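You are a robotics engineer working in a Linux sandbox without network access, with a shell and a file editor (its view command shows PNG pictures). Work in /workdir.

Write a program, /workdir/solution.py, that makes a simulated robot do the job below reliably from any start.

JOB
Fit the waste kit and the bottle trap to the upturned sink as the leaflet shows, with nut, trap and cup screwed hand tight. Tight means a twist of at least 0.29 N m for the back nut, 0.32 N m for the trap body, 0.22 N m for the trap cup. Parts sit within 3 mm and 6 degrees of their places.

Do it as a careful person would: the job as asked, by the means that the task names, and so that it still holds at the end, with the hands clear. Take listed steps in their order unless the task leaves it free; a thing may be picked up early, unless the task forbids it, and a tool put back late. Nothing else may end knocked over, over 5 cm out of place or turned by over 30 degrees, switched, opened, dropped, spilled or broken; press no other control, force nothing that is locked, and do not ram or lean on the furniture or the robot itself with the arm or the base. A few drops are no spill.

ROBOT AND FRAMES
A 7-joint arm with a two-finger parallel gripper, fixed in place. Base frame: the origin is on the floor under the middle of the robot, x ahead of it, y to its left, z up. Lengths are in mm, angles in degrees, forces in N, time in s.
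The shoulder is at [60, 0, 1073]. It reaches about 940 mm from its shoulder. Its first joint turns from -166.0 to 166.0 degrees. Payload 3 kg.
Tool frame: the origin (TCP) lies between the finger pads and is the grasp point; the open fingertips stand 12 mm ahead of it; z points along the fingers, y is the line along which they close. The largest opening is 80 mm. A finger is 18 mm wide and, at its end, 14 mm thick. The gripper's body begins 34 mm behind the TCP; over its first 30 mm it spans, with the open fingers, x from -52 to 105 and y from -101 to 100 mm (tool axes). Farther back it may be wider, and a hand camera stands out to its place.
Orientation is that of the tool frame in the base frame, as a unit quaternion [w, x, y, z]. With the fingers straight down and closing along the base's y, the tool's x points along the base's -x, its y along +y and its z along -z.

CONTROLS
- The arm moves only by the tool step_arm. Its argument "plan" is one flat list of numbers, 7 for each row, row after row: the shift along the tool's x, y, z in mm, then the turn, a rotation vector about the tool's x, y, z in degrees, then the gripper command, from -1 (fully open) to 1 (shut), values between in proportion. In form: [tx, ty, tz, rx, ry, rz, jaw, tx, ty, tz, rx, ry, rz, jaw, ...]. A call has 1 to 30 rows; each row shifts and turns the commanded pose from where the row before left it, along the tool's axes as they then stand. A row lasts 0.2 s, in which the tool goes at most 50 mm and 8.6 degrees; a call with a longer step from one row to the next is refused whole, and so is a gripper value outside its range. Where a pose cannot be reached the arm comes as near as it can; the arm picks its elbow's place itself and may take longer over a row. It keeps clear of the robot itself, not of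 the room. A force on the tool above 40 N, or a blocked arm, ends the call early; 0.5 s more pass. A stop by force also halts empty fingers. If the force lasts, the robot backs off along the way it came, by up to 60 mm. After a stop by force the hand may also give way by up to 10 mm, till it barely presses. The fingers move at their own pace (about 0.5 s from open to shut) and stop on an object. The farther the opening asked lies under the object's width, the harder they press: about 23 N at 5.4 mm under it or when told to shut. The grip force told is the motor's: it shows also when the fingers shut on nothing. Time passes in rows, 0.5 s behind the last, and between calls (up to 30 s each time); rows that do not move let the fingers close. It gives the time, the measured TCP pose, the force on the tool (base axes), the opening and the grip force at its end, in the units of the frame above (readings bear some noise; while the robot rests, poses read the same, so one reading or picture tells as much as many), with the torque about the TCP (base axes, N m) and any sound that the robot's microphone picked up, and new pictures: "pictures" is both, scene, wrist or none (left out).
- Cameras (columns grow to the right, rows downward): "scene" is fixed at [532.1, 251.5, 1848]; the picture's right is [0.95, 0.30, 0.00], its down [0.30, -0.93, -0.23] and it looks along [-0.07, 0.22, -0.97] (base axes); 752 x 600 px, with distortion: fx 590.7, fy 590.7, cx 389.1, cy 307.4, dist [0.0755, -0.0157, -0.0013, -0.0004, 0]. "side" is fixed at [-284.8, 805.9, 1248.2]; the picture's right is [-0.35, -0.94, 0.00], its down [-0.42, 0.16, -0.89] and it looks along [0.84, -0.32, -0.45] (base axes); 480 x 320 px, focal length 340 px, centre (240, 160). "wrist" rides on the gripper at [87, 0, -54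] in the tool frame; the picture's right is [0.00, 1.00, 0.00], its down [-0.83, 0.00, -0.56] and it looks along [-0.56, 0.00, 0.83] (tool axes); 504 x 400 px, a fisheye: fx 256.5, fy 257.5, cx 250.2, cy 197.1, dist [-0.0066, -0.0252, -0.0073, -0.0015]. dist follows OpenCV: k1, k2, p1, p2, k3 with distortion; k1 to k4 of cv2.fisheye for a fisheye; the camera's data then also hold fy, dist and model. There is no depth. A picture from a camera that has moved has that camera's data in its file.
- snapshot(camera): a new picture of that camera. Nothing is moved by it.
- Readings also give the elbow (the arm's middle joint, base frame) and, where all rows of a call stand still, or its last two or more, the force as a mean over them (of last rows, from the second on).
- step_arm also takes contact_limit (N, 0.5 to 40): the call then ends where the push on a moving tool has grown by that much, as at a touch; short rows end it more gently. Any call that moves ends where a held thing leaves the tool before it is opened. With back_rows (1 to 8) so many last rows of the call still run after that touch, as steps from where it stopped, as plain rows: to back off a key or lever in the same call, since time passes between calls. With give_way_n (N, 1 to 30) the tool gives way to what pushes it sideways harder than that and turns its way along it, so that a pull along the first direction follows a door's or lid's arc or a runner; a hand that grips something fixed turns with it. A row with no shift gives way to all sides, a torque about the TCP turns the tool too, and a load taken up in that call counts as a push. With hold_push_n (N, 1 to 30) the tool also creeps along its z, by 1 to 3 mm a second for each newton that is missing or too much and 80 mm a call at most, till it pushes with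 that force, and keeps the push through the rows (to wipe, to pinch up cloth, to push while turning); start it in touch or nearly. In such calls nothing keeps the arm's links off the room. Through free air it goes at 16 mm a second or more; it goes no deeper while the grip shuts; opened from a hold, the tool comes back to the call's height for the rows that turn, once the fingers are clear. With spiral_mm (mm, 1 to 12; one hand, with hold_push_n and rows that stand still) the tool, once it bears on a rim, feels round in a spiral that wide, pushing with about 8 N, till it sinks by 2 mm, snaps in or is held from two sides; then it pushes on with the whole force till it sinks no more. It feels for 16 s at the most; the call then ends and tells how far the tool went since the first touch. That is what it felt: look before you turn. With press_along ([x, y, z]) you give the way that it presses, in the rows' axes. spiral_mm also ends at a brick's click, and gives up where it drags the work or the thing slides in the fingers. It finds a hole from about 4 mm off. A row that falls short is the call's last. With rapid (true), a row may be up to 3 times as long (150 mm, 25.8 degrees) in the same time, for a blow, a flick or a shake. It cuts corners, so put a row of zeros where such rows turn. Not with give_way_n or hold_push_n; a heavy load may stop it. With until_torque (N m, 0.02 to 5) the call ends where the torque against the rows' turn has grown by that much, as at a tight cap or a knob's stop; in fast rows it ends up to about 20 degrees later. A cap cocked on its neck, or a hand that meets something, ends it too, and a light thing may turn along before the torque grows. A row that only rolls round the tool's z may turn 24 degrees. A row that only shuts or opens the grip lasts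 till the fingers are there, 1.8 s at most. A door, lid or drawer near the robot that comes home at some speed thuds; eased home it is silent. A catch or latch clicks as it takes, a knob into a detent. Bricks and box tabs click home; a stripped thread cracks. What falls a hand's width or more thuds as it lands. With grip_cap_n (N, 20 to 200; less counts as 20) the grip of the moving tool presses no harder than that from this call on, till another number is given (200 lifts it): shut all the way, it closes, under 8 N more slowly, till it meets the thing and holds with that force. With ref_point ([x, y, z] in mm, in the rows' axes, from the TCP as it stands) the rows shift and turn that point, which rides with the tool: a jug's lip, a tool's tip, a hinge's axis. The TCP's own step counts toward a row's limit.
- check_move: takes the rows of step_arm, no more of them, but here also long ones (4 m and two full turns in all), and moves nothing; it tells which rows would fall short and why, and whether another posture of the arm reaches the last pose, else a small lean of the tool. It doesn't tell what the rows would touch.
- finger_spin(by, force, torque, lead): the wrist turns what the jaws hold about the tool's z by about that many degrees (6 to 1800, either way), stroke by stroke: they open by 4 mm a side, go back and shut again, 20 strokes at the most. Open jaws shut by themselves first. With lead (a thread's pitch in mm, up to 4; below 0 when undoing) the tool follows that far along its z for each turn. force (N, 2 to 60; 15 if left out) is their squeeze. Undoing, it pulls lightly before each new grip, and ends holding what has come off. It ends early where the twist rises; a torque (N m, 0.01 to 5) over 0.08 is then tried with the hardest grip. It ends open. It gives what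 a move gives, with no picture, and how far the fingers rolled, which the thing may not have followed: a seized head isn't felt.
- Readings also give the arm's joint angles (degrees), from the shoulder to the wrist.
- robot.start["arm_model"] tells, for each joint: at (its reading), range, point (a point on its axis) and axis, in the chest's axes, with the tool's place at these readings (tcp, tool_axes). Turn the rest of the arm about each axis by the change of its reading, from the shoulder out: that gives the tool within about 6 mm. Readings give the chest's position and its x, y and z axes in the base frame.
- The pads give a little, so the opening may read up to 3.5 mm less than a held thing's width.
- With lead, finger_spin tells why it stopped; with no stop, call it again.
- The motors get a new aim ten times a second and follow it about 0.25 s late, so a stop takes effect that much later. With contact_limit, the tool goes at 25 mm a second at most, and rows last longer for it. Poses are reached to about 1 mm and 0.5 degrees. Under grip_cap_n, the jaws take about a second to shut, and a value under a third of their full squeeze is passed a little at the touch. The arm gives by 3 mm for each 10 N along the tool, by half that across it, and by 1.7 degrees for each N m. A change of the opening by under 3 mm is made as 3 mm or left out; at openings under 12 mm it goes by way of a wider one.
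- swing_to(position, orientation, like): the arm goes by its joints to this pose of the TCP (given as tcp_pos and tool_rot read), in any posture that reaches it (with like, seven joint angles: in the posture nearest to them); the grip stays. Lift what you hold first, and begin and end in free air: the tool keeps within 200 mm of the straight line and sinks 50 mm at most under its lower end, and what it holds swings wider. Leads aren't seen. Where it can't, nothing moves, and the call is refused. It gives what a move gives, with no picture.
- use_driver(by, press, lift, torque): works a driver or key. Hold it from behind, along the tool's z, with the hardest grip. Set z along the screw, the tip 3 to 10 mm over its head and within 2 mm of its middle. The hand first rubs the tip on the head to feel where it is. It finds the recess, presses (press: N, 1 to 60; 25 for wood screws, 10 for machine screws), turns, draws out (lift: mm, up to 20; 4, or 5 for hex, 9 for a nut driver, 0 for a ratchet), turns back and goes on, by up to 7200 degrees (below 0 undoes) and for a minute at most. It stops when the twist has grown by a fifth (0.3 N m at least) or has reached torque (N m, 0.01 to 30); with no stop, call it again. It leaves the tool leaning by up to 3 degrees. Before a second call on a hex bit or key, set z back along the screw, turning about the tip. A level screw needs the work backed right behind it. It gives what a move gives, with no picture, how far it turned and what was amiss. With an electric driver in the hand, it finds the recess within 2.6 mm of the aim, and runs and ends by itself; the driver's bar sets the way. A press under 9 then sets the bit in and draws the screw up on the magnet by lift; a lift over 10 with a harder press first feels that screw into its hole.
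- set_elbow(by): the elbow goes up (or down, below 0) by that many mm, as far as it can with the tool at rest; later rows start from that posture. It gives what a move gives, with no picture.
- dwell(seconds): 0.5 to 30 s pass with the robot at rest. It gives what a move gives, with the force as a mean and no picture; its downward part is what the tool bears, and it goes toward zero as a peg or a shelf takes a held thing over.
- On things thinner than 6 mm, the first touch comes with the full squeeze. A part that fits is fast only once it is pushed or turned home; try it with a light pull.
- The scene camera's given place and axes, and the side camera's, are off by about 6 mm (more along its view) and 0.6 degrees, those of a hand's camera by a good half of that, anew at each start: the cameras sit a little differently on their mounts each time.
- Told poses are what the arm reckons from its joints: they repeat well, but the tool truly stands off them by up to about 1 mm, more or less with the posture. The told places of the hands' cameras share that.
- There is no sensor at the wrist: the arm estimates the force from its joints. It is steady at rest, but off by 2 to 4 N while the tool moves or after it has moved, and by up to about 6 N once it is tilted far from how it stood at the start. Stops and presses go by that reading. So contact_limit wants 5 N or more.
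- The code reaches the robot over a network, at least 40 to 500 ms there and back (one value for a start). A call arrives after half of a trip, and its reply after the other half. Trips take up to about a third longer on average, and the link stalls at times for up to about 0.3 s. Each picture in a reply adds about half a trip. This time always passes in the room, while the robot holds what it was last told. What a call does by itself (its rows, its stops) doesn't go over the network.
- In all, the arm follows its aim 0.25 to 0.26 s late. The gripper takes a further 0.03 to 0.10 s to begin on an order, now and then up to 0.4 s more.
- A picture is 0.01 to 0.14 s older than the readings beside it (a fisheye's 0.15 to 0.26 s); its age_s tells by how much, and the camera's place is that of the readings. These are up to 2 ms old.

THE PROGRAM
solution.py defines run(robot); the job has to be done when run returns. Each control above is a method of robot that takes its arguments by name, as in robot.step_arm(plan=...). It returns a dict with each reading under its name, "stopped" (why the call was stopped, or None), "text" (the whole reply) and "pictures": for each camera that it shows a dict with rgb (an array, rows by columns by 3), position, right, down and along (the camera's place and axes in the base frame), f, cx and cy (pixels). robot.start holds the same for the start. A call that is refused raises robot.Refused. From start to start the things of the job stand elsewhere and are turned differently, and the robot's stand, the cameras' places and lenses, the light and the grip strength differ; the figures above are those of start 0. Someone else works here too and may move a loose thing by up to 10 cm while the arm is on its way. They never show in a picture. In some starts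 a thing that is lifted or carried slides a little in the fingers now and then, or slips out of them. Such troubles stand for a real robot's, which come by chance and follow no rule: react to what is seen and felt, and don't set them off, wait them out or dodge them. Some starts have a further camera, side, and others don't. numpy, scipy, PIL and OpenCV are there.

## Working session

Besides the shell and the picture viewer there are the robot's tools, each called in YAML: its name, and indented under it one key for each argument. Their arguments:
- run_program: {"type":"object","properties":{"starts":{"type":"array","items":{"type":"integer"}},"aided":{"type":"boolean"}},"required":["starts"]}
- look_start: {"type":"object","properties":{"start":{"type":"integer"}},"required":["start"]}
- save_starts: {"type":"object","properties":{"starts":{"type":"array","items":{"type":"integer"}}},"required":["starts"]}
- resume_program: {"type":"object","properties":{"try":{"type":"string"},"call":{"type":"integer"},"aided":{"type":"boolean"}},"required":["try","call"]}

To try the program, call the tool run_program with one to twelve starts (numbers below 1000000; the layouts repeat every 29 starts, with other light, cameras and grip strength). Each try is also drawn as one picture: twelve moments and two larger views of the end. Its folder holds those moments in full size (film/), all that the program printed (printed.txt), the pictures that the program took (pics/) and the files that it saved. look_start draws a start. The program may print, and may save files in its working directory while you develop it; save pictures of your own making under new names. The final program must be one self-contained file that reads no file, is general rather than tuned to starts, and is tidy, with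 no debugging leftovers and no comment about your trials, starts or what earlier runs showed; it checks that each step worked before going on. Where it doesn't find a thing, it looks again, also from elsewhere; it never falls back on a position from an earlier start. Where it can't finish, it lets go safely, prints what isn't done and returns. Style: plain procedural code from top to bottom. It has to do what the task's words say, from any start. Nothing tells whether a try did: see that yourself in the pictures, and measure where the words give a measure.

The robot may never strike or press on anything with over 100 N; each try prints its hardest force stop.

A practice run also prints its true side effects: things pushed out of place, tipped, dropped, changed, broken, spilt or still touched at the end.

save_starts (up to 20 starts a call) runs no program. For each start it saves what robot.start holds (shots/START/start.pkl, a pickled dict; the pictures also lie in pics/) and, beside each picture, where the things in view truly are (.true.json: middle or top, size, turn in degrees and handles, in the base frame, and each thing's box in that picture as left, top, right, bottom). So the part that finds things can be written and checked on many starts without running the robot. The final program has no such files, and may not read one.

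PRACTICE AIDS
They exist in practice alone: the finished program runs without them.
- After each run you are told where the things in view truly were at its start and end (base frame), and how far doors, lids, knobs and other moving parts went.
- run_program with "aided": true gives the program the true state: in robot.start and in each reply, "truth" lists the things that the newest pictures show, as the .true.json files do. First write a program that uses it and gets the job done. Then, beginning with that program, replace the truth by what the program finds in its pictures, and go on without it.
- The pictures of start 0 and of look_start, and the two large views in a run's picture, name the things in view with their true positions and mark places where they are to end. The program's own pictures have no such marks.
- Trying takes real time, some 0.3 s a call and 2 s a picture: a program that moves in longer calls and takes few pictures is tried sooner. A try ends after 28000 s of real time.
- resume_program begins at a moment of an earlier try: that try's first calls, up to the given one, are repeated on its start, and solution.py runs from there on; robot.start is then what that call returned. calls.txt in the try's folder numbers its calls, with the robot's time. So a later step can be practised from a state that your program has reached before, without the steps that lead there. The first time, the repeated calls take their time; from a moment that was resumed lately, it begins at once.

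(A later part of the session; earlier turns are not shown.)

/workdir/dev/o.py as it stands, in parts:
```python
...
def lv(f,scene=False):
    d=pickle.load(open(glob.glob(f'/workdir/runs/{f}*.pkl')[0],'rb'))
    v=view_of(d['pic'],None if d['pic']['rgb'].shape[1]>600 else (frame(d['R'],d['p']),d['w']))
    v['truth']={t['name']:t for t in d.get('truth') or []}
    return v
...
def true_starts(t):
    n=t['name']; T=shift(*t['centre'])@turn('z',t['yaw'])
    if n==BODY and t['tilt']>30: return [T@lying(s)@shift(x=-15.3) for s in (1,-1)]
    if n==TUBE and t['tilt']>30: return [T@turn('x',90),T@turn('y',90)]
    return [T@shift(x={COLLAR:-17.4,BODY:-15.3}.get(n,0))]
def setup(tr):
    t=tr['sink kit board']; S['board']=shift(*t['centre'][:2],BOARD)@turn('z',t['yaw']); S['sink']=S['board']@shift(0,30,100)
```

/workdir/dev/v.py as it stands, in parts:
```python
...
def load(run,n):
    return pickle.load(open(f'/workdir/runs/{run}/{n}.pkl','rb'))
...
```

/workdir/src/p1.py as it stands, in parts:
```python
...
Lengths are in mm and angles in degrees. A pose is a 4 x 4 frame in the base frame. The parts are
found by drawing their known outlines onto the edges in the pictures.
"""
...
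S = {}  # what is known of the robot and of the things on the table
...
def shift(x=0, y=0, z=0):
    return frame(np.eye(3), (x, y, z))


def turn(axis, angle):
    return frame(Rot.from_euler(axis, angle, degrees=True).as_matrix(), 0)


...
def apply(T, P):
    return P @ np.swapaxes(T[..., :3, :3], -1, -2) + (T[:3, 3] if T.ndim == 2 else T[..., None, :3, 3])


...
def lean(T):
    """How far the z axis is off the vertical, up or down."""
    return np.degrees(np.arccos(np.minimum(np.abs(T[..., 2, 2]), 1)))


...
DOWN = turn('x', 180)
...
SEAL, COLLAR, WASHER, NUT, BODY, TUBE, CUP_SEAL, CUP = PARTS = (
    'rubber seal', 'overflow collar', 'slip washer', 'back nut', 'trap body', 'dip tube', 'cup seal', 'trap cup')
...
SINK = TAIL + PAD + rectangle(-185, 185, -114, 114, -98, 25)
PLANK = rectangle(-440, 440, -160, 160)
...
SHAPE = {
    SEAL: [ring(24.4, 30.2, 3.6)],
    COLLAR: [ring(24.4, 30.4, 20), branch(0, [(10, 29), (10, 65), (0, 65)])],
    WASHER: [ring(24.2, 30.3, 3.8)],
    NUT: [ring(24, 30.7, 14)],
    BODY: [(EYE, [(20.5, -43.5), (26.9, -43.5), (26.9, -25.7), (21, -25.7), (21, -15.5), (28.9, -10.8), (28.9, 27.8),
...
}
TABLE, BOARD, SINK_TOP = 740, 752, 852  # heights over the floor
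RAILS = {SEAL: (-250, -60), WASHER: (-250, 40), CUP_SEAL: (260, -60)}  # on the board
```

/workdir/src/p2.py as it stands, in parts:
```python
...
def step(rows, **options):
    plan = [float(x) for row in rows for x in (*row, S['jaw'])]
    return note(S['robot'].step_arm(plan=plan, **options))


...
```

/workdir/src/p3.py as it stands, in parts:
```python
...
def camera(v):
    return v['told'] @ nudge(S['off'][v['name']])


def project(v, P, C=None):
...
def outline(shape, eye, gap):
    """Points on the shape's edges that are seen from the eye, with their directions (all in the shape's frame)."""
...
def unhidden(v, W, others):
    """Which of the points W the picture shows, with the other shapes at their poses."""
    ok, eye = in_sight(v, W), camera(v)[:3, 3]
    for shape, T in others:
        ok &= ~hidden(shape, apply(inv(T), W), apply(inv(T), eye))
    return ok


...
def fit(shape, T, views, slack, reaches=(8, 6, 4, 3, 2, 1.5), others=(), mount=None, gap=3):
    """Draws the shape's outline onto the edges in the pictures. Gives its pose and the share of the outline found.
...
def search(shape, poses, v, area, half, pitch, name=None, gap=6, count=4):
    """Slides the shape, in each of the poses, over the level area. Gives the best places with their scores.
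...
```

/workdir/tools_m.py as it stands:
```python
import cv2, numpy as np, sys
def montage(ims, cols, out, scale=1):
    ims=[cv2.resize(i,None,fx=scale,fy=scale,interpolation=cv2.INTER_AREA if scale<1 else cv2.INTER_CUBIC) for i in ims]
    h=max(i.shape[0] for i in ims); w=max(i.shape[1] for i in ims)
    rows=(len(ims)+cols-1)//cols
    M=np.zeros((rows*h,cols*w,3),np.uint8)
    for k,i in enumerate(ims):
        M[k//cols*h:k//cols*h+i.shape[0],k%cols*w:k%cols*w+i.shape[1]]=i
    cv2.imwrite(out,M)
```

```bash
cd /workdir && python3 - <<'E'
import json,numpy as np,pickle
for s in range(29):
    d={}
    for c in ('scene','side','wrist'):
        try:
            for t in json.load(open(f'shots/{s}/pics/000_{c}.true.json'))['things']: d[t['name']]=t
        except FileNotFoundError: pass
    st=pickle.load(open(f'shots/{s}/start.pkl','rb'))
    w=d.get('slip washer'); 
    r=d.get('rubber seal'); cs=d.get('cup seal')
    U=np.array([.7071,-.7071]);V=np.array([.7071,.7071])
    if r: B=np.array(r['centre'][:2])+250*U+60*V
    elif w: B=np.array(w['centre'][:2])+250*U-40*V
    else: B=np.array(cs['centre'][:2])-260*U+60*V
    sh=np.array(st['arm_model']['point'][0])+np.array(st['chest position'])
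    out=f"{s:2d} B{B.round()} dT{np.hypot(*(B+30*V-sh[:2])):.0f} dW{np.hypot(*(B-250*U+40*V-sh[:2])):.0f} z{st['chest position'][2]:.0f}|"
    for n,k in (('overflow collar','col'),('back nut','nut'),('trap body','BODY'),('dip tube','tube'),('trap cup','cup')):
        t=d.get(n)
        if not t: out+=f' {k} -'; continue
        p=np.array(t['centre'][:2]); q=p-B
        out+=f" {k}({q@U:.0f},{q@V:.0f} d{np.hypot(*(p-sh[:2])):.0f}"+(f" t{t['tilt']}" if t['tilt'] else '')+(f" y{t['yaw']:.0f}" if k=='BODY' else '')+")"
    print(out)
E
```

```text
 0 B[474. 559.] dT725 dW809 z1073| col(-249,-160 d634) nut(-52,-163 d547 t23) BODY(246,105 d805 t86 y-138) tube(419,32 d786) cup(436,-105 d671)
 1 B[438. 453.] dT620 dW697 z1073| col(-365,79 d787) nut(-271,156 d812) BODY(275,146 d766 t87 y-169) tube(393,-36 d648) cup(426,-119 d599)
 2 B[367. 382.] dT520 dW608 z1073| col(-384,115 d743) nut(-162,-147 d402) BODY(339,157 d705 t85 y-9) tube(367,-122 d482) cup(166,-151 d355)
 3 B[509. 312.] dT576 dW598 z1073| col(-420,39 d661) nut(-373,-121 d500) BODY(277,150 d783 t86 y30) tube(393,-27 d708) cup(418,-105 d673)
 4 B[474. 488.] dT670 dW742 z1073| col(-377,24 d788) nut(-394,-102 d697) BODY(408,98 d817 t85 y-158) tube(240,-144 d528) cup(314,31 d718)
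 5 B[403. 488.] dT626 dW720 z1073| col(-413,43 d814) nut(-377,-138 d657) BODY(451,122 d790 t85 y-53) tube(324,155 d775) cup(383,-10 d642)
 6 B[438. 453.] dT620 dW697 z1073| col(-411,105 d833) nut(-388,-24 d715) BODY(349,89 d739 t86 y-164) tube(386,-28 d651) cup(348,-112 d560)
 7 B[438. 453.] dT620 dW697 z1073| col(-403,43 d778) nut(-350,-117 d619) BODY(309,182 d811 t74 y-34) tube(319,-142 d519) cup(434,27 d723)
 8 B[509. 382.] dT619 dW659 z1073| col(-342,-80 d587) nut(-210,-147 d469) BODY(329,105 d788 t86 y103) tube(249,212 d853 t90) cup(409,-80 d683)
 9 B[474. 559.] dT725 dW809 z1073| col(-284,-153 d660) nut(-401,-89 d782) BODY(355,-86 d653 t86 y25) tube(310,11 d729) cup(455,-71 d711 t18)
10 B[403. 488.] dT626 dW720 z1073| col(-299,-145 d598) nut(-357,156 d875) BODY(311,171 d787 t86 y-141) tube(234,41 d643) cup(388,-155 d519)
11 B[367. 524.] dT636 dW746 z1073| col(-432,0 d829) nut(-390,-125 d713) BODY(288,175 d775 t109 y116) tube(439,-3 d651) cup(278,38 d637)
12 B[367. 382.] dT520 dW608 z1073| col(-359,121 d734) nut(-242,166 d716 t21) BODY(321,177 d716 t108 y116) tube(438,101 d703) cup(394,-7 d589)
13 B[474. 488.] dT670 dW742 z1073| col(-355,11 d766) nut(-299,-141 d609) BODY(246,133 d795 t86 y65) tube(420,120 d842) cup(432,-18 d727)
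14 B[438. 453.] dT620 dW697 z1073| col(-374,30 d750) nut(-446,-76 d714 t20) BODY(446,32 d734 t78 y159) tube(407,136 d805) cup(378,-136 d556)
15 B[509. 382.] dT619 dW659 z1073| col(-382,67 d735) nut(-430,-110 d612) BODY(282,72 d738 t86 y30) tube(410,79 d809) cup(398,-60 d691)
16 B[403. 488.] dT626 dW720 z1073| col(-372,-155 d642) nut(-62,-155 d463) BODY(472,67 d751 t100 y-18) tube(111,-147 d441) cup(282,41 d654)
17 B[474. 418.] dT618 dW677 z1073| col(-445,46 d776 t15) nut(-204,-143 d491) BODY(437,-102 d652 t86 y-24) tube(335,-73 d614) cup(88,-142 d454)
18 B[509. 312.] dT576 dW598 z1073| col(-353,40 d631) nut(-449,-78 d579 t18) BODY(272,117 d752 t86 y-168) tube(278,11 d664) cup(422,-81 d691)
19 B[438. 524.] dT676 dW764 z1073| col(-408,-8 d811) nut(-102,-151 d528) BODY(267,68 d724 t86 y57) tube(396,103 d796) cup(454,-66 d671 t19)
20 B[474. 488.] dT670 dW742 z1073| col(-418,29 d816) nut(-369,-95 d687) BODY(192,-148 d509 t84 y105) tube(384,-97 d635) cup(437,-18 d729)
21 B[297. 453.] dT540 dW664 z1073| col(-430,92 d822) nut(-425,-93 d700) BODY(361,156 d677 t76 y-51) tube(328,-23 d497) cup(375,-138 d415)
22 B[544. 488.] dT717 dW770 z1073| col(-340,-44 d729) nut(-87,-145 d550) BODY(179,-146 d570 t87 y-19) tube(505,-81 d787 t90) cup(326,-146 d630)
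23 B[544. 418.] dT669 dW707 z1073| col(-420,-125 d634) nut(-314,-152 d554) BODY(346,178 d906 t72 y-13) tube(234,13 d709) cup(427,-68 d741)
24 B[509. 382.] dT619 dW659 z1073| col(-384,-52 d633) nut(-242,151 d764) BODY(262,101 d755 t86 y170) tube(427,6 d761) cup(454,108 d858 t19)
25 B[438. 453.] dT620 dW697 z1073| col(-393,87 d808) nut(-363,-111 d632) BODY(331,120 d760 t86 y143) tube(418,98 d777) cup(113,-154 d438)
26 B[297. 524.] dT603 dW734 z1073| col(-149,-150 d524) nut(-364,-66 d737) BODY(435,144 d721 t66 y-65) tube(298,-143 d407) cup(456,-78 d525 t18)
27 B[403. 488.] dT626 dW719 z1073| col(-432,18 d807) nut(-145,-156 d497) BODY(276,121 d729 t86 y-136) tube(369,-59 d592) cup(360,143 d775)
28 B[509. 453.] dT668 dW723 z1073| col(-418,55 d810) nut(-266,-151 d556) BODY(451,-105 d697 t110 y31) tube(362,121 d840) cup(349,-17 d711)
```

```bash
cd /workdir
python3 - <<'E'
import re
s=open('/workdir/src/p1.py').read()
s=s.replace("""TABLE, BOARD, SINK_TOP = 740""","""
# A colour is three ranges: red over green, green over blue and brightness, as logarithms taken against the board's wood.
COLOUR = dict.fromkeys(PARTS, ((-0.19, -0.02), (-0.27, -0.07), (-0.3, 1)))
COLOUR[SEAL] = (-0.2, 0.12), (-0.3, 0.12), (-3, -0.8)
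COLOUR[COLLAR] = (-0.2, -0.04), (-0.3, -0.12), (-0.9, 0.05)
COLOUR[WASHER] = (-0.8, -0.2), (-1.2, -0.33), (-1.5, 0.1)
COLOUR[CUP_SEAL] = (0.2, 1.5), (-0.2, 0.4), (-2, -0.3)
TABLE, BOARD, SINK_TOP = 740""")
open('/workdir/src/p1.py','w').write(s)
E
cat > dev/t1.py <<'E'
exec(open('/workdir/dev/o.py').read())
def rests(name, step=10):
    r, z = np.array(SHAPE[name][0][1]).T
    ways = [shift(z=z.max())]
    if name in (BODY, CUP): ways.append(shift(z=z.max()) @ DOWN)
    if name in (TUBE, CUP): ways.append(shift(z=r.max()) @ turn('x', 90))
    if name == BODY: ways += [shift(z=29) @ turn('y', 7) @ turn('x', a) for a in (86.5, -86.5)]
    return [turn('z', a) @ T for T in ways for a in (range(0, 360, step) if len(SHAPE[name]) > 1 or lean(T) > 1 else [0])]
for s in range(int(sys.argv[1]),int(sys.argv[2])):
    v=lv(f'010_start{s}/scene'); tr=v['truth']; setup(tr)
    S['off']['scene']=np.zeros(6)
    both=PLANK+[(None if F is None else shift(0,30,100)@F, [apply(shift(0,30,100),np.array(p,float)) for p in pr] if F is None else pr) for F,pr in SINK]
    _,q=fit(both,S['board'],[v],[.01]*6,mount=[5,5,5,.6,.6,.6],gap=6)
    print(s,'mount',S['off']['scene'],q)
    for n in PARTS:
        t0=time.time()
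        c=search(SHAPE[n],rests(n),v,S['board']@shift(0,0,-3),(600,280),2.5,n,gap=5,count=4)
        if n not in tr: print('  ',n,'not in truth',[round(float(a),2) for a,T in c]); continue
        P=true_starts(tr[n])[0]
        print(f'   {n:16s} {time.time()-t0:.1f}s t{tr[n]["tilt"]:3d}', '  '.join(f'{a:.2f}:{norm(T[:3,3]-P[:3,3]):4.0f}' for a,T in c))
E
(python3 dev/t1.py 29 35 > tmp/a.txt &  python3 dev/t1.py 35 41 > tmp/b.txt; wait); cat tmp/a.txt tmp/b.txt
```

```text
Traceback (most recent call last):
  File "/workdir/dev/t1.py", line 10, in <module>
    v=lv(f'010_start{s}/scene'); tr=v['truth']; setup(tr)
                                                ~~~~~^^^^
  File "<string>", line 30, in setup
KeyError: 'sink kit board'
Traceback (most recent call last):
  File "/workdir/dev/t1.py", line 10, in <module>
    v=lv(f'010_start{s}/scene'); tr=v['truth']; setup(tr)
                                                ~~~~~^^^^
  File "<string>", line 30, in setup
KeyError: 'sink kit board'
```

```bash
cd /workdir && ls runs/010_start29 && python3 - <<'E'
exec(open('/workdir/dev/o.py').read())
for f in ('scene','over15','over45','over75'):
    v=lv('010_start29/'+f); print(f,list(v['truth']))
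E
cat runs/010_start29/printed.txt | head -30
```

```text
calls.txt
film
film.png
over15.pkl
over45.pkl
over75.pkl
pics
printed.txt
scene.pkl
solution.py
scene ['rubber seal', 'overflow collar', 'slip washer', 'dip tube', 'cup seal', 'back nut', 'trap body', 'trap cup']
over15 ['rubber seal', 'overflow collar', 'slip washer', 'dip tube', 'cup seal', 'back nut', 'trap body', 'trap cup']
over45 ['rubber seal', 'overflow collar', 'slip washer', 'dip tube', 'cup seal', 'back nut', 'trap body', 'trap cup', 'upturned sink', 'sink kit board']
over75 ['rubber seal', 'overflow collar', 'slip washer', 'dip tube', 'cup seal', 'back nut', 'trap body', 'trap cup', 'upturned sink']
park t 6.5 p [331.3, -189.3, 1149.9] F [0.3, 1.9, -0.1] T [-0.19, 0.13, -0.01] w 80.0 0.1 j [0.7, -48.3, -26.8, 144.4, -20.0, 80.8, 20.0] stop None
over t 10.8 p [523.6, 122.5, 1080.1] F [-0.3, 0.9, 0.8] T [-0.08, 0.15, -0.06] w 80.0 0.0 j [32.9, -12.6, -17.1, 130.8, -4.6, 61.3, 3.9] stop None
over t 12.8 p [397.9, 339.8, 1080.5] F [0.8, 1.3, -0.2] T [-0.06, 0.01, 0.08] w 80.0 0.0 j [46.5, -12.2, -1.3, 130.9, -0.3, 61.1, 0.0] stop None
over t 15.5 p [185.9, 464.1, 1080.4] F [-0.1, -0.1, 0.8] T [0.06, 0.06, -0.07] w 80.0 0.0 j [62.7, -12.0, 11.5, 130.4, 3.0, 61.5, -2.4] stop None
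```

```bash
cd /workdir && cat > dev/t1.py <<'E'
exec(open('/workdir/dev/o.py').read())
def rests(name, step=10):
    r, z = np.array(SHAPE[name][0][1]).T
    ways = [shift(z=z.max())]
    if name in (BODY, CUP): ways.append(shift(z=z.max()) @ DOWN)
    if name in (TUBE, CUP): ways.append(shift(z=r.max()) @ turn('x', 90))
    if name == BODY: ways += [shift(z=29) @ turn('y', 7) @ turn('x', a) for a in (86.5, -86.5)]
    return [turn('z', a) @ T for T in ways for a in (range(0, 360, step) if len(SHAPE[name]) > 1 or lean(T) > 1 else [0])]
for s in range(int(sys.argv[1]),int(sys.argv[2])):
    v=lv(f'010_start{s}/scene'); tr=v['truth']; 
    S['board']=shift(*tr[SEAL]['centre'][:2],752)@turn('z',-45)@shift(250,60); S['sink']=S['board']@shift(0,30,100)
    S['off']['scene']=np.zeros(6)
    both=PLANK+[(None if F is None else shift(0,30,100)@F, [apply(shift(0,30,100),np.array(p,float)) for p in pr] if F is None else pr) for F,pr in SINK]
    _,q=fit(both,S['board'],[v],[.01]*6,mount=[5,5,5,.6,.6,.6],gap=6,reaches=(12,10,8,6,4,3,2,1.5))
    print(s,'mount',S['off']['scene'],q)
    for n in PARTS:
        t0=time.time()
        c=search(SHAPE[n],rests(n),v,S['board']@shift(0,0,-3),(600,280),2.5,n,gap=5,count=4)
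        if n not in tr: print('  ',n,'not in truth',[round(float(a),2) for a,T in c]); continue
        P=true_starts(tr[n])[0]
        print(f'   {n:16s} {time.time()-t0:.1f}s t{tr[n]["tilt"]:3d}', '  '.join(f'{a:.2f}:{norm(T[:3,3]-P[:3,3]):4.0f}' for a,T in c))
E
export OMP_NUM_THREADS=1; (python3 dev/t1.py 29 35 > tmp/a.txt &  python3 dev/t1.py 35 41 > tmp/b.txt; wait); cat tmp/a.txt tmp/b.txt
```

```text
29 mount [ 0.92 -0.39 -5.03 -0.37  0.11  0.75] 0.908
   rubber seal      0.1s t  0 0.88:  14  0.43: 335  0.31: 106  0.29: 454
   overflow collar  0.8s t  0 0.67:   6  0.64:   6  0.63:   6  0.62:   6
   slip washer      0.1s t  0 0.82:  13  0.04:  51  0.04:  53  0.04:  48
   back nut         0.1s t 23 0.84:   3  0.71: 490  0.64: 188  0.44: 403
   trap body        5.8s t 86 0.57: 297  0.56: 297  0.55:   4  0.54: 297
   dip tube         0.7s t  0 0.90:   3  0.60: 199  0.60: 199  0.54: 390
   cup seal         0.1s t  0 0.84:  12  0.07:  58  0.03:  63  0.02:  64
   trap cup         0.7s t  0 0.75:   3  0.73:   4  0.57: 821  0.57: 134
30 mount [ 1.49  3.16  4.94 -0.16 -0.36  0.03] 0.8565789473684211
   rubber seal      0.1s t  0 0.94:  12  0.41: 760  0.37: 762  0.31: 208
   overflow collar  0.8s t  0 0.81:   5  0.63:   5  0.60:   5  0.58:   5
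   slip washer      0.1s t  0 0.87:  12  0.17: 849  0.10: 822  0.05:  56
   back nut         0.3s t  0 0.93:   5  0.83: 107  0.57: 768  0.50: 564
   trap body        6.2s t 87 0.61:   5  0.53:   5  0.51:  13  0.47:   5
   dip tube         0.7s t  0 0.83:   3  0.63: 222  0.63: 222  0.56: 667
   cup seal         0.1s t  0 0.88:  12  0.12: 299  0.04:  61  0.02: 515
   trap cup         0.8s t  0 0.72:   5  0.68:  54  0.63:  56  0.60: 320
31 mount [-3.57  1.52  3.16  0.23 -0.12 -0.14] 0.8779576587795765
   rubber seal      0.1s t  0 0.89:  13  0.62: 217  0.55: 307  0.46: 373
   overflow collar  0.9s t  0 0.71:   7  0.57:   7  0.55:   7  0.55:   5
   slip washer      0.1s t  0 0.80:  12  0.05:  54  0.04:  54  0.03:  52
   back nut         0.1s t  0 0.90:   5  0.76: 330  0.63: 334  0.54: 575
   trap body        6.3s t 85 0.58:   4  0.50:  20  0.49:  23  0.49:  17
   dip tube         0.7s t  0 0.63: 219  0.62: 219  0.60: 266  0.60: 269
   cup seal         0.1s t  0 0.87:  12  0.09: 365  0.02: 422  0.01: 354
   trap cup         0.9s t  0 0.67: 332  0.66: 333  0.62: 469  0.62: 332
32 mount [  0.58   4.29 -11.5   -0.1   -0.07  -0.19] 0.823076923076923
   rubber seal      0.1s t  0 0.86:  13  0.36: 389  0.30: 205  0.24: 103
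   overflow collar  0.8s t  0 0.72:   6  0.62:   5  0.62:   5  0.61:   5
   slip washer      0.1s t  0 0.83:  13  0.05: 188  0.05:  50  0.04: 369
   back nut         0.1s t  0 0.90:   6  0.71: 796  0.66: 164  0.54: 708
   trap body        5.9s t 86 0.58: 283  0.57: 283  0.57:   4  0.56: 283
   dip tube         1.0s t  0 0.89:   4  0.62: 601  0.62: 209  0.62: 209
   cup seal         0.1s t  0 0.83:  12  0.06:  59  0.04:  61  0.02:  64
   trap cup         1.0s t  0 0.79:   3  0.71:   4  0.57: 271  0.56: 279
33 mount [ 0.14  1.85 -6.41  0.03 -0.65 -0.28] 0.9058971141781681
   rubber seal      0.1s t  0 0.91:  12  0.26: 803  0.26: 163  0.23: 795
   overflow collar  0.8s t  0 0.79:   7  0.64:   5  0.62:   4  0.61:   7
   slip washer      0.1s t  0 0.80:  12  0.33: 837  0.21: 879  0.05:  55
   back nut         0.1s t  0 0.93:   3  0.81: 112  0.54: 740  0.53: 730
   trap body        5.6s t 85 0.61:   5  0.58: 831  0.57: 829  0.56: 827
   dip tube         0.7s t  0 0.87:   3  0.60: 381  0.57: 448  0.57: 448
   cup seal         0.1s t  0 0.81:  13  0.06:  60  0.04:  61  0.01: 512
   trap cup         0.9s t  0 0.76: 719  0.74: 716  0.70:   5  0.60:   4
34 mount [  4.14   3.66 -10.16  -0.19  -0.05  -0.26] 0.9081885856079405
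   rubber seal      0.1s t  0 0.90:  12  0.35: 792  0.31: 189  0.29: 837
   overflow collar  0.7s t  0 0.83:   4  0.75:   4  0.66:   4  0.66:   4
   slip washer      0.1s t  0 0.83:  12  0.10: 864  0.10: 865  0.04:  53
   back nut         0.1s t  0 0.94:   4  0.83: 177  0.60: 788  0.49: 587
   trap body        5.9s t 85 0.61:   3  0.52: 842  0.52: 842  0.51: 148
   dip tube         0.7s t  0 0.86:   3  0.63: 359  0.63: 361  0.55: 137
   cup seal         0.1s t  0 0.84:  12  0.06:  61  0.03:  61  0.01: 254
   trap cup         0.8s t  0 0.71:   4  0.71: 766  0.71: 766  0.66: 129
35 mount [  1.85   1.6  -13.29   0.44   0.58  -0.16] 0.8607918263090677
   rubber seal      0.1s t  0 0.92:  13  0.41: 251  0.28: 108  0.22: 840
   overflow collar  0.8s t  0 0.80:   5  0.73:   6  0.71:   5  0.71:   6
   slip washer      0.1s t  0 0.86:  13  0.08: 184  0.06: 880  0.06:  50
   back nut         0.2s t  0 0.91:   6  0.73: 748  0.71: 151  0.56: 756
   trap body        5.4s t 86 0.70:   4  0.57: 217  0.56: 220  0.55:  18
   dip tube         0.7s t  0 0.85:   3  0.66: 144  0.65: 145  0.62: 115
   cup seal         0.1s t  0 0.85:  12  0.08:  59  0.04:  61  0.01:  66
   trap cup         0.7s t  0 0.80:   3  0.74:   4  0.66: 217  0.63: 212
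36 mount [ 3.38  1.8  -8.13 -0.3   0.46  0.32] 0.8911138923654568
   rubber seal      0.1s t  0 0.85:  13  0.42: 185  0.22: 106  0.14: 398
   overflow collar  0.7s t  0 0.73:   4  0.63:   5  0.62:   6  0.53:   4
   slip washer      0.1s t  0 0.82:  12  0.04:  49  0.04:  52  0.03:  56
   back nut         0.1s t  0 0.87:   4  0.66: 181  0.51: 812  0.49: 718
   trap body        6.3s t 74 0.50:   4  0.47: 206  0.46: 206  0.45: 206
   dip tube         0.8s t  0 0.93:   3  0.58: 332  0.58: 332  0.51:  91
   cup seal         0.1s t  0 0.88:  12  0.05:  58  0.03:  61  0.03: 665
   trap cup         1.0s t  0 0.67:   3  0.60: 224  0.59: 238  0.59:   5
37 mount [ -2.3    0.43 -10.19   0.02  -0.4    0.16] 0.9058663028649386
   rubber seal      0.1s t  0 0.91:  13  0.32: 504  0.32:  99  0.28: 106
   overflow collar  0.7s t  0 0.73:   6  0.58: 537  0.56: 535  0.55:   4
   slip washer      0.1s t  0 0.84:  13  0.05:  50  0.04:  54  0.03:  48
   back nut         0.1s t  0 0.91:   4  0.74: 146  0.64: 634  0.53: 632
   trap body        5.6s t 86 0.61:   6  0.55:  20  0.52: 193  0.50:  16
   dip tube         0.7s t 90 0.80:  10  0.80:  10  0.60: 154  0.60: 135
   cup seal         0.1s t  0 0.87:  12  0.06:  59  0.03:  61  0.02:  64
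   trap cup         0.7s t  0 0.74:   5  0.69: 198  0.65:   4  0.64: 197
38 mount [ 0.18 -0.04  8.44  0.02 -0.1  -0.01] 0.850632911392405
   rubber seal      0.1s t  0 0.87:  12  0.26: 764  0.24: 588  0.19: 107
   overflow collar  0.8s t  0 0.69:   4  0.69:   3  0.66:   6  0.64:   5
   slip washer      0.1s t  0 0.83:  12  0.30: 836  0.23: 893  0.05:  58
   back nut         0.2s t  0 0.92:   4  0.84: 121  0.55: 878  0.52: 776
   trap body        5.7s t 86 0.55:   5  0.52: 745  0.52: 648  0.52: 739
   dip tube         0.7s t  0 0.77:   4  0.57: 583  0.56: 583  0.56: 560
   cup seal         0.1s t  0 0.82:  13  0.10:  61  0.04:  62  0.02:  66
   trap cup         1.1s t 18 0.73: 853  0.72: 853  0.69:   3  0.63: 758
39 mount [ 2.72 -3.56 -7.37 -0.28 -0.24  0.21] 0.916354556803995
   rubber seal      0.1s t  0 0.92:  13  0.52: 111  0.44: 245  0.43: 388
   overflow collar  0.7s t  0 0.66:   6  0.65:   7  0.64:   7  0.63:   7
   slip washer      0.1s t  0 0.87:  12  0.05:  30  0.05:  55  0.05:  54
   back nut         0.1s t  0 0.92:   4  0.69: 308  0.64: 824  0.56: 671
   trap body        5.7s t 86 0.59:  20  0.56:   5  0.53:  22  0.51:  21
   dip tube         0.7s t  0 0.80:   4  0.65: 164  0.65: 164  0.63: 146
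   cup seal         0.1s t  0 0.88:  12  0.16: 313  0.02:  61  0.00: 660
   trap cup         0.8s t  0 0.69: 356  0.67: 353  0.63: 342  0.62:   6
40 mount [-0.34  2.22 -8.86 -0.02 -0.23 -0.44] 0.9057377049180327
   rubber seal      0.1s t  0 0.93:  13  0.36: 218  0.21: 783  0.18: 214
   overflow collar  0.8s t  0 0.77:   5  0.76:   7  0.74:   7  0.73:   7
   slip washer      0.1s t  0 0.85:  12  0.31: 815  0.19: 882  0.15: 209
   back nut         0.1s t  0 0.94:   4  0.81: 140  0.58: 749  0.56: 702
   trap body        6.1s t109 0.60: 751  0.60: 750  0.58: 750  0.58: 750
   dip tube         0.7s t  0 0.90:   3  0.59: 222  0.58: 222  0.56: 483
   cup seal         0.1s t  0 0.83:  13  0.07:  52  0.04:  64  0.02:  64
   trap cup         0.8s t  0 0.78: 688  0.77: 685  0.68:   3  0.61:   5
```

```bash
cd /workdir && cat >> dev/o.py <<'E'
def draw(im,v,shape,T,col,sc=1,gap=2,others=()):
    P,D=outline(shape,apply(inv(T),camera(v)[:3,3]),gap); W=apply(T,P); W=W[unhidden(v,W,others)]
    for x,y in (project(v,W)+.5)*sc-.5: 
        if 0<=x<im.shape[1]-1 and 0<=y<im.shape[0]-1: im[int(round(y)),int(round(x))]=col
def bench_true(v):
    tr=v['truth']; S['board']=shift(*tr[SEAL]['centre'][:2],752)@turn('z',-45)@shift(250,60); S['sink']=S['board']@shift(0,30,100)
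    S['off']['scene']=np.zeros(6)
    both=PLANK+[(None if F is None else shift(0,30,100)@F, [apply(shift(0,30,100),np.array(p,float)) for p in pr] if F is None else pr) for F,pr in SINK]
    fit(both,S['board'],[v],[.01]*6,mount=[5,5,5,.6,.6,.6],gap=6,reaches=(12,10,8,6,4,3,2,1.5))
E
cat > dev/t2.py <<'E'
exec(open('/workdir/dev/t1.py').read().split('for s in range(int')[0])
ims=[]
for s in (29,31,38,40):
    v=lv(f'010_start{s}/scene'); bench_true(v); im=v['rgb'][:,:,::-1].copy()
    for n,col in ((BODY,(0,0,255)),(CUP,(0,255,0)),(TUBE,(255,0,0))):
        for a,T in search(SHAPE[n],rests(n,20),v,S['board']@shift(0,0,-3),(600,280),2.5,n,gap=5,count=5): draw(im,v,SHAPE[n],T,col)
    ims.append(im)
montage(ims,2,'tmp/m.png',1)
E
python3 dev/t2.py
```

```text
(no output)
```

View /workdir/tmp/m.png

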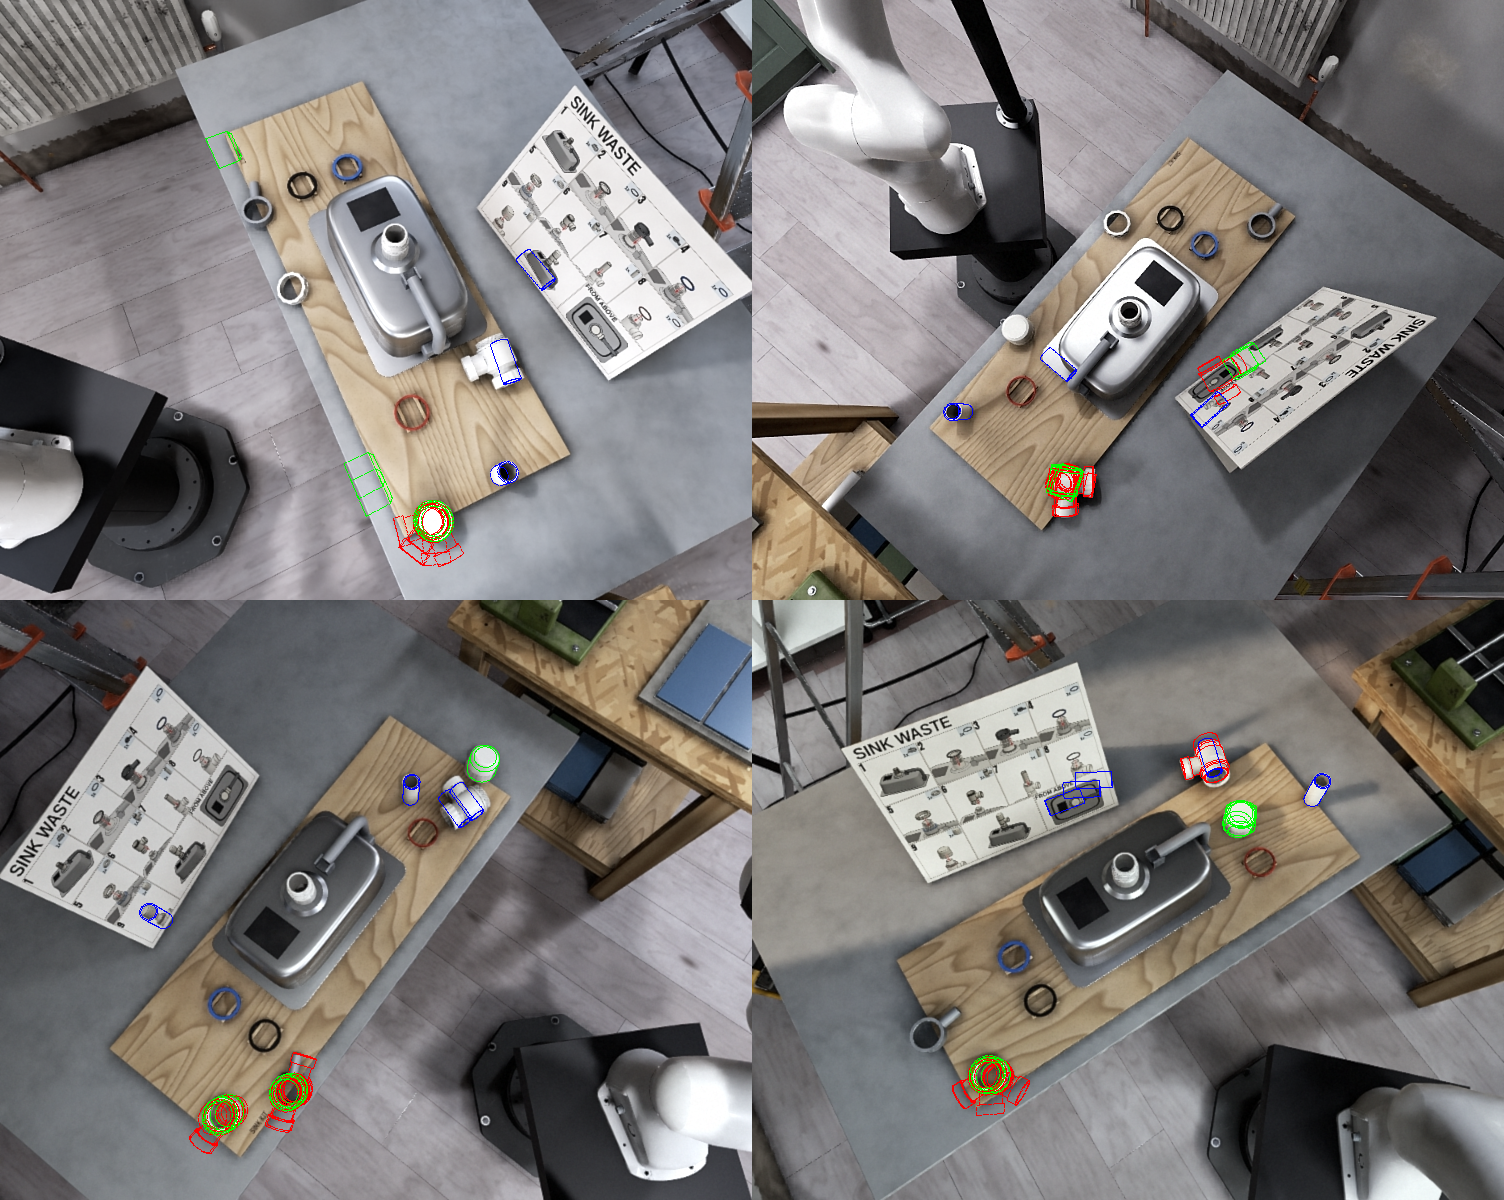

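```bash
cd /workdir && python3 - <<'E'
exec(open('/workdir/dev/o.py').read())
ims=[]
for s in range(29):
    st=pickle.load(open(f'shots/{s}/start.pkl','rb')); p=st['pictures']['scene']
    print(s,np.round(p['position']),np.round(p['along'],2),st['tcp_pos'],list(st['pictures']))
    im=p['rgb'][:,:,::-1].copy(); cv2.putText(im,str(s),(5,40),0,1.5,(0,255,255),3); ims.append(im)
montage(ims,6,'tmp/m.png',0.42)
E
```

```text
0 [ 532.  252. 1848.] [-0.07  0.22 -0.97] [72.5, 544.9, 1072.6] ['scene', 'wrist', 'side']
1 [ 365.   64. 1814.] [ 0.04  0.34 -0.94] [23.8, 420.3, 1059.7] ['scene', 'wrist', 'side']
2 [ 663.  407. 1851.] [-0.27  0.02 -0.96] [412.9, 160.5, 1111.7] ['scene', 'wrist', 'side']
3 [  70.    3. 2163.] [ 0.29  0.21 -0.93] [460.8, 175.0, 1106.8] ['scene', 'wrist', 'side']
4 [ 532.  513. 1914.] [-0.04 -0.07 -1.  ] [432.9, 219.0, 1075.2] ['scene', 'wrist', 'side']
5 [ 152.  296. 1909.] [ 0.26  0.14 -0.95] [131.9, 488.2, 1055.6] ['scene', 'wrist', 'side']
6 [  50.  452. 1832.] [ 0.37 -0.06 -0.93] [184.9, 403.6, 1076.2] ['scene', 'wrist', 'side']
7 [ 418.  246. 1884.] [ 0.02  0.2  -0.98] [430.2, 142.5, 1144.1] ['scene', 'wrist', 'side']
8 [  50.  325. 2129.] [ 0.32  0.02 -0.95] [387.0, 292.6, 1071.5] ['scene', 'wrist', 'side']
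9 [ 373.  333. 1900.] [ 0.07  0.13 -0.99] [181.5, 483.6, 1115.5] ['scene', 'wrist', 'side']
10 [ 256.  310. 1848.] [ 0.16  0.15 -0.98] [363.2, 166.5, 1128.2] ['scene', 'wrist', 'side']
11 [ 210.  237. 1861.] [ 0.14  0.25 -0.96] [113.5, 372.1, 1112.6] ['scene', 'wrist', 'side']
12 [ 423.   35. 1818.] [-0.04  0.26 -0.96] [205.8, 396.8, 1118.0] ['scene', 'wrist', 'side']
13 [ 280.  121. 2177.] [ 0.17  0.26 -0.95] [388.3, 134.3, 1120.9] ['scene', 'wrist', 'side']
14 [ 254.  265. 1910.] [ 0.16  0.11 -0.98] [338.2, 222.9, 1149.2] ['scene', 'wrist', 'side']
15 [ 336.  219. 1887.] [ 0.14  0.12 -0.98] [237.2, 423.3, 1070.0] ['scene', 'wrist', 'side']
16 [ -50.  254. 2205.] [ 0.32  0.09 -0.94] [235.4, 466.3, 1132.3] ['scene', 'wrist', 'side']
17 [ 592.   42. 1900.] [-0.06  0.22 -0.97] [290.6, 478.5, 1114.6] ['scene', 'wrist', 'side']
18 [ 579.  287. 1918.] [-0.07  0.05 -1.  ] [527.4, -49.5, 1117.1] ['scene', 'wrist', 'side']
19 [ 188.  339. 1883.] [ 0.19  0.12 -0.97] [451.9, 181.9, 1151.4] ['scene', 'wrist', 'side']
20 [ 353.  250. 1901.] [ 0.08  0.14 -0.99] [487.1, 175.8, 1068.7] ['scene', 'wrist', 'side']
21 [  80.  435. 1902.] [ 0.18  0.03 -0.98] [280.2, 484.5, 1117.9] ['scene', 'wrist', 'side']
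22 [ 219.  402. 1834.] [ 0.32  0.03 -0.95] [491.8, 178.3, 1050.6] ['scene', 'wrist', 'side']
23 [ 130.   77. 2172.] [ 0.29  0.23 -0.93] [418.4, 354.4, 1071.0] ['scene', 'wrist', 'side']
24 [ 385.  123. 1882.] [ 0.13  0.2  -0.97] [387.4, 135.6, 1088.0] ['scene', 'wrist', 'side']
25 [ 130.  470. 1840.] [ 0.27  0.04 -0.96] [458.4, 273.3, 1100.4] ['scene', 'wrist', 'side']
26 [ 488.  151. 1838.] [-0.11  0.28 -0.95] [126.8, 457.2, 1122.3] ['scene', 'wrist', 'side']
27 [ 407.  624. 1911.] [ 0.02 -0.17 -0.99] [134.2, 458.0, 1115.2] ['scene', 'wrist', 'side']
28 [ -18.  318. 2170.] [ 0.34  0.01 -0.94] [222.7, 395.1, 1091.5] ['scene', 'wrist', 'side']
```

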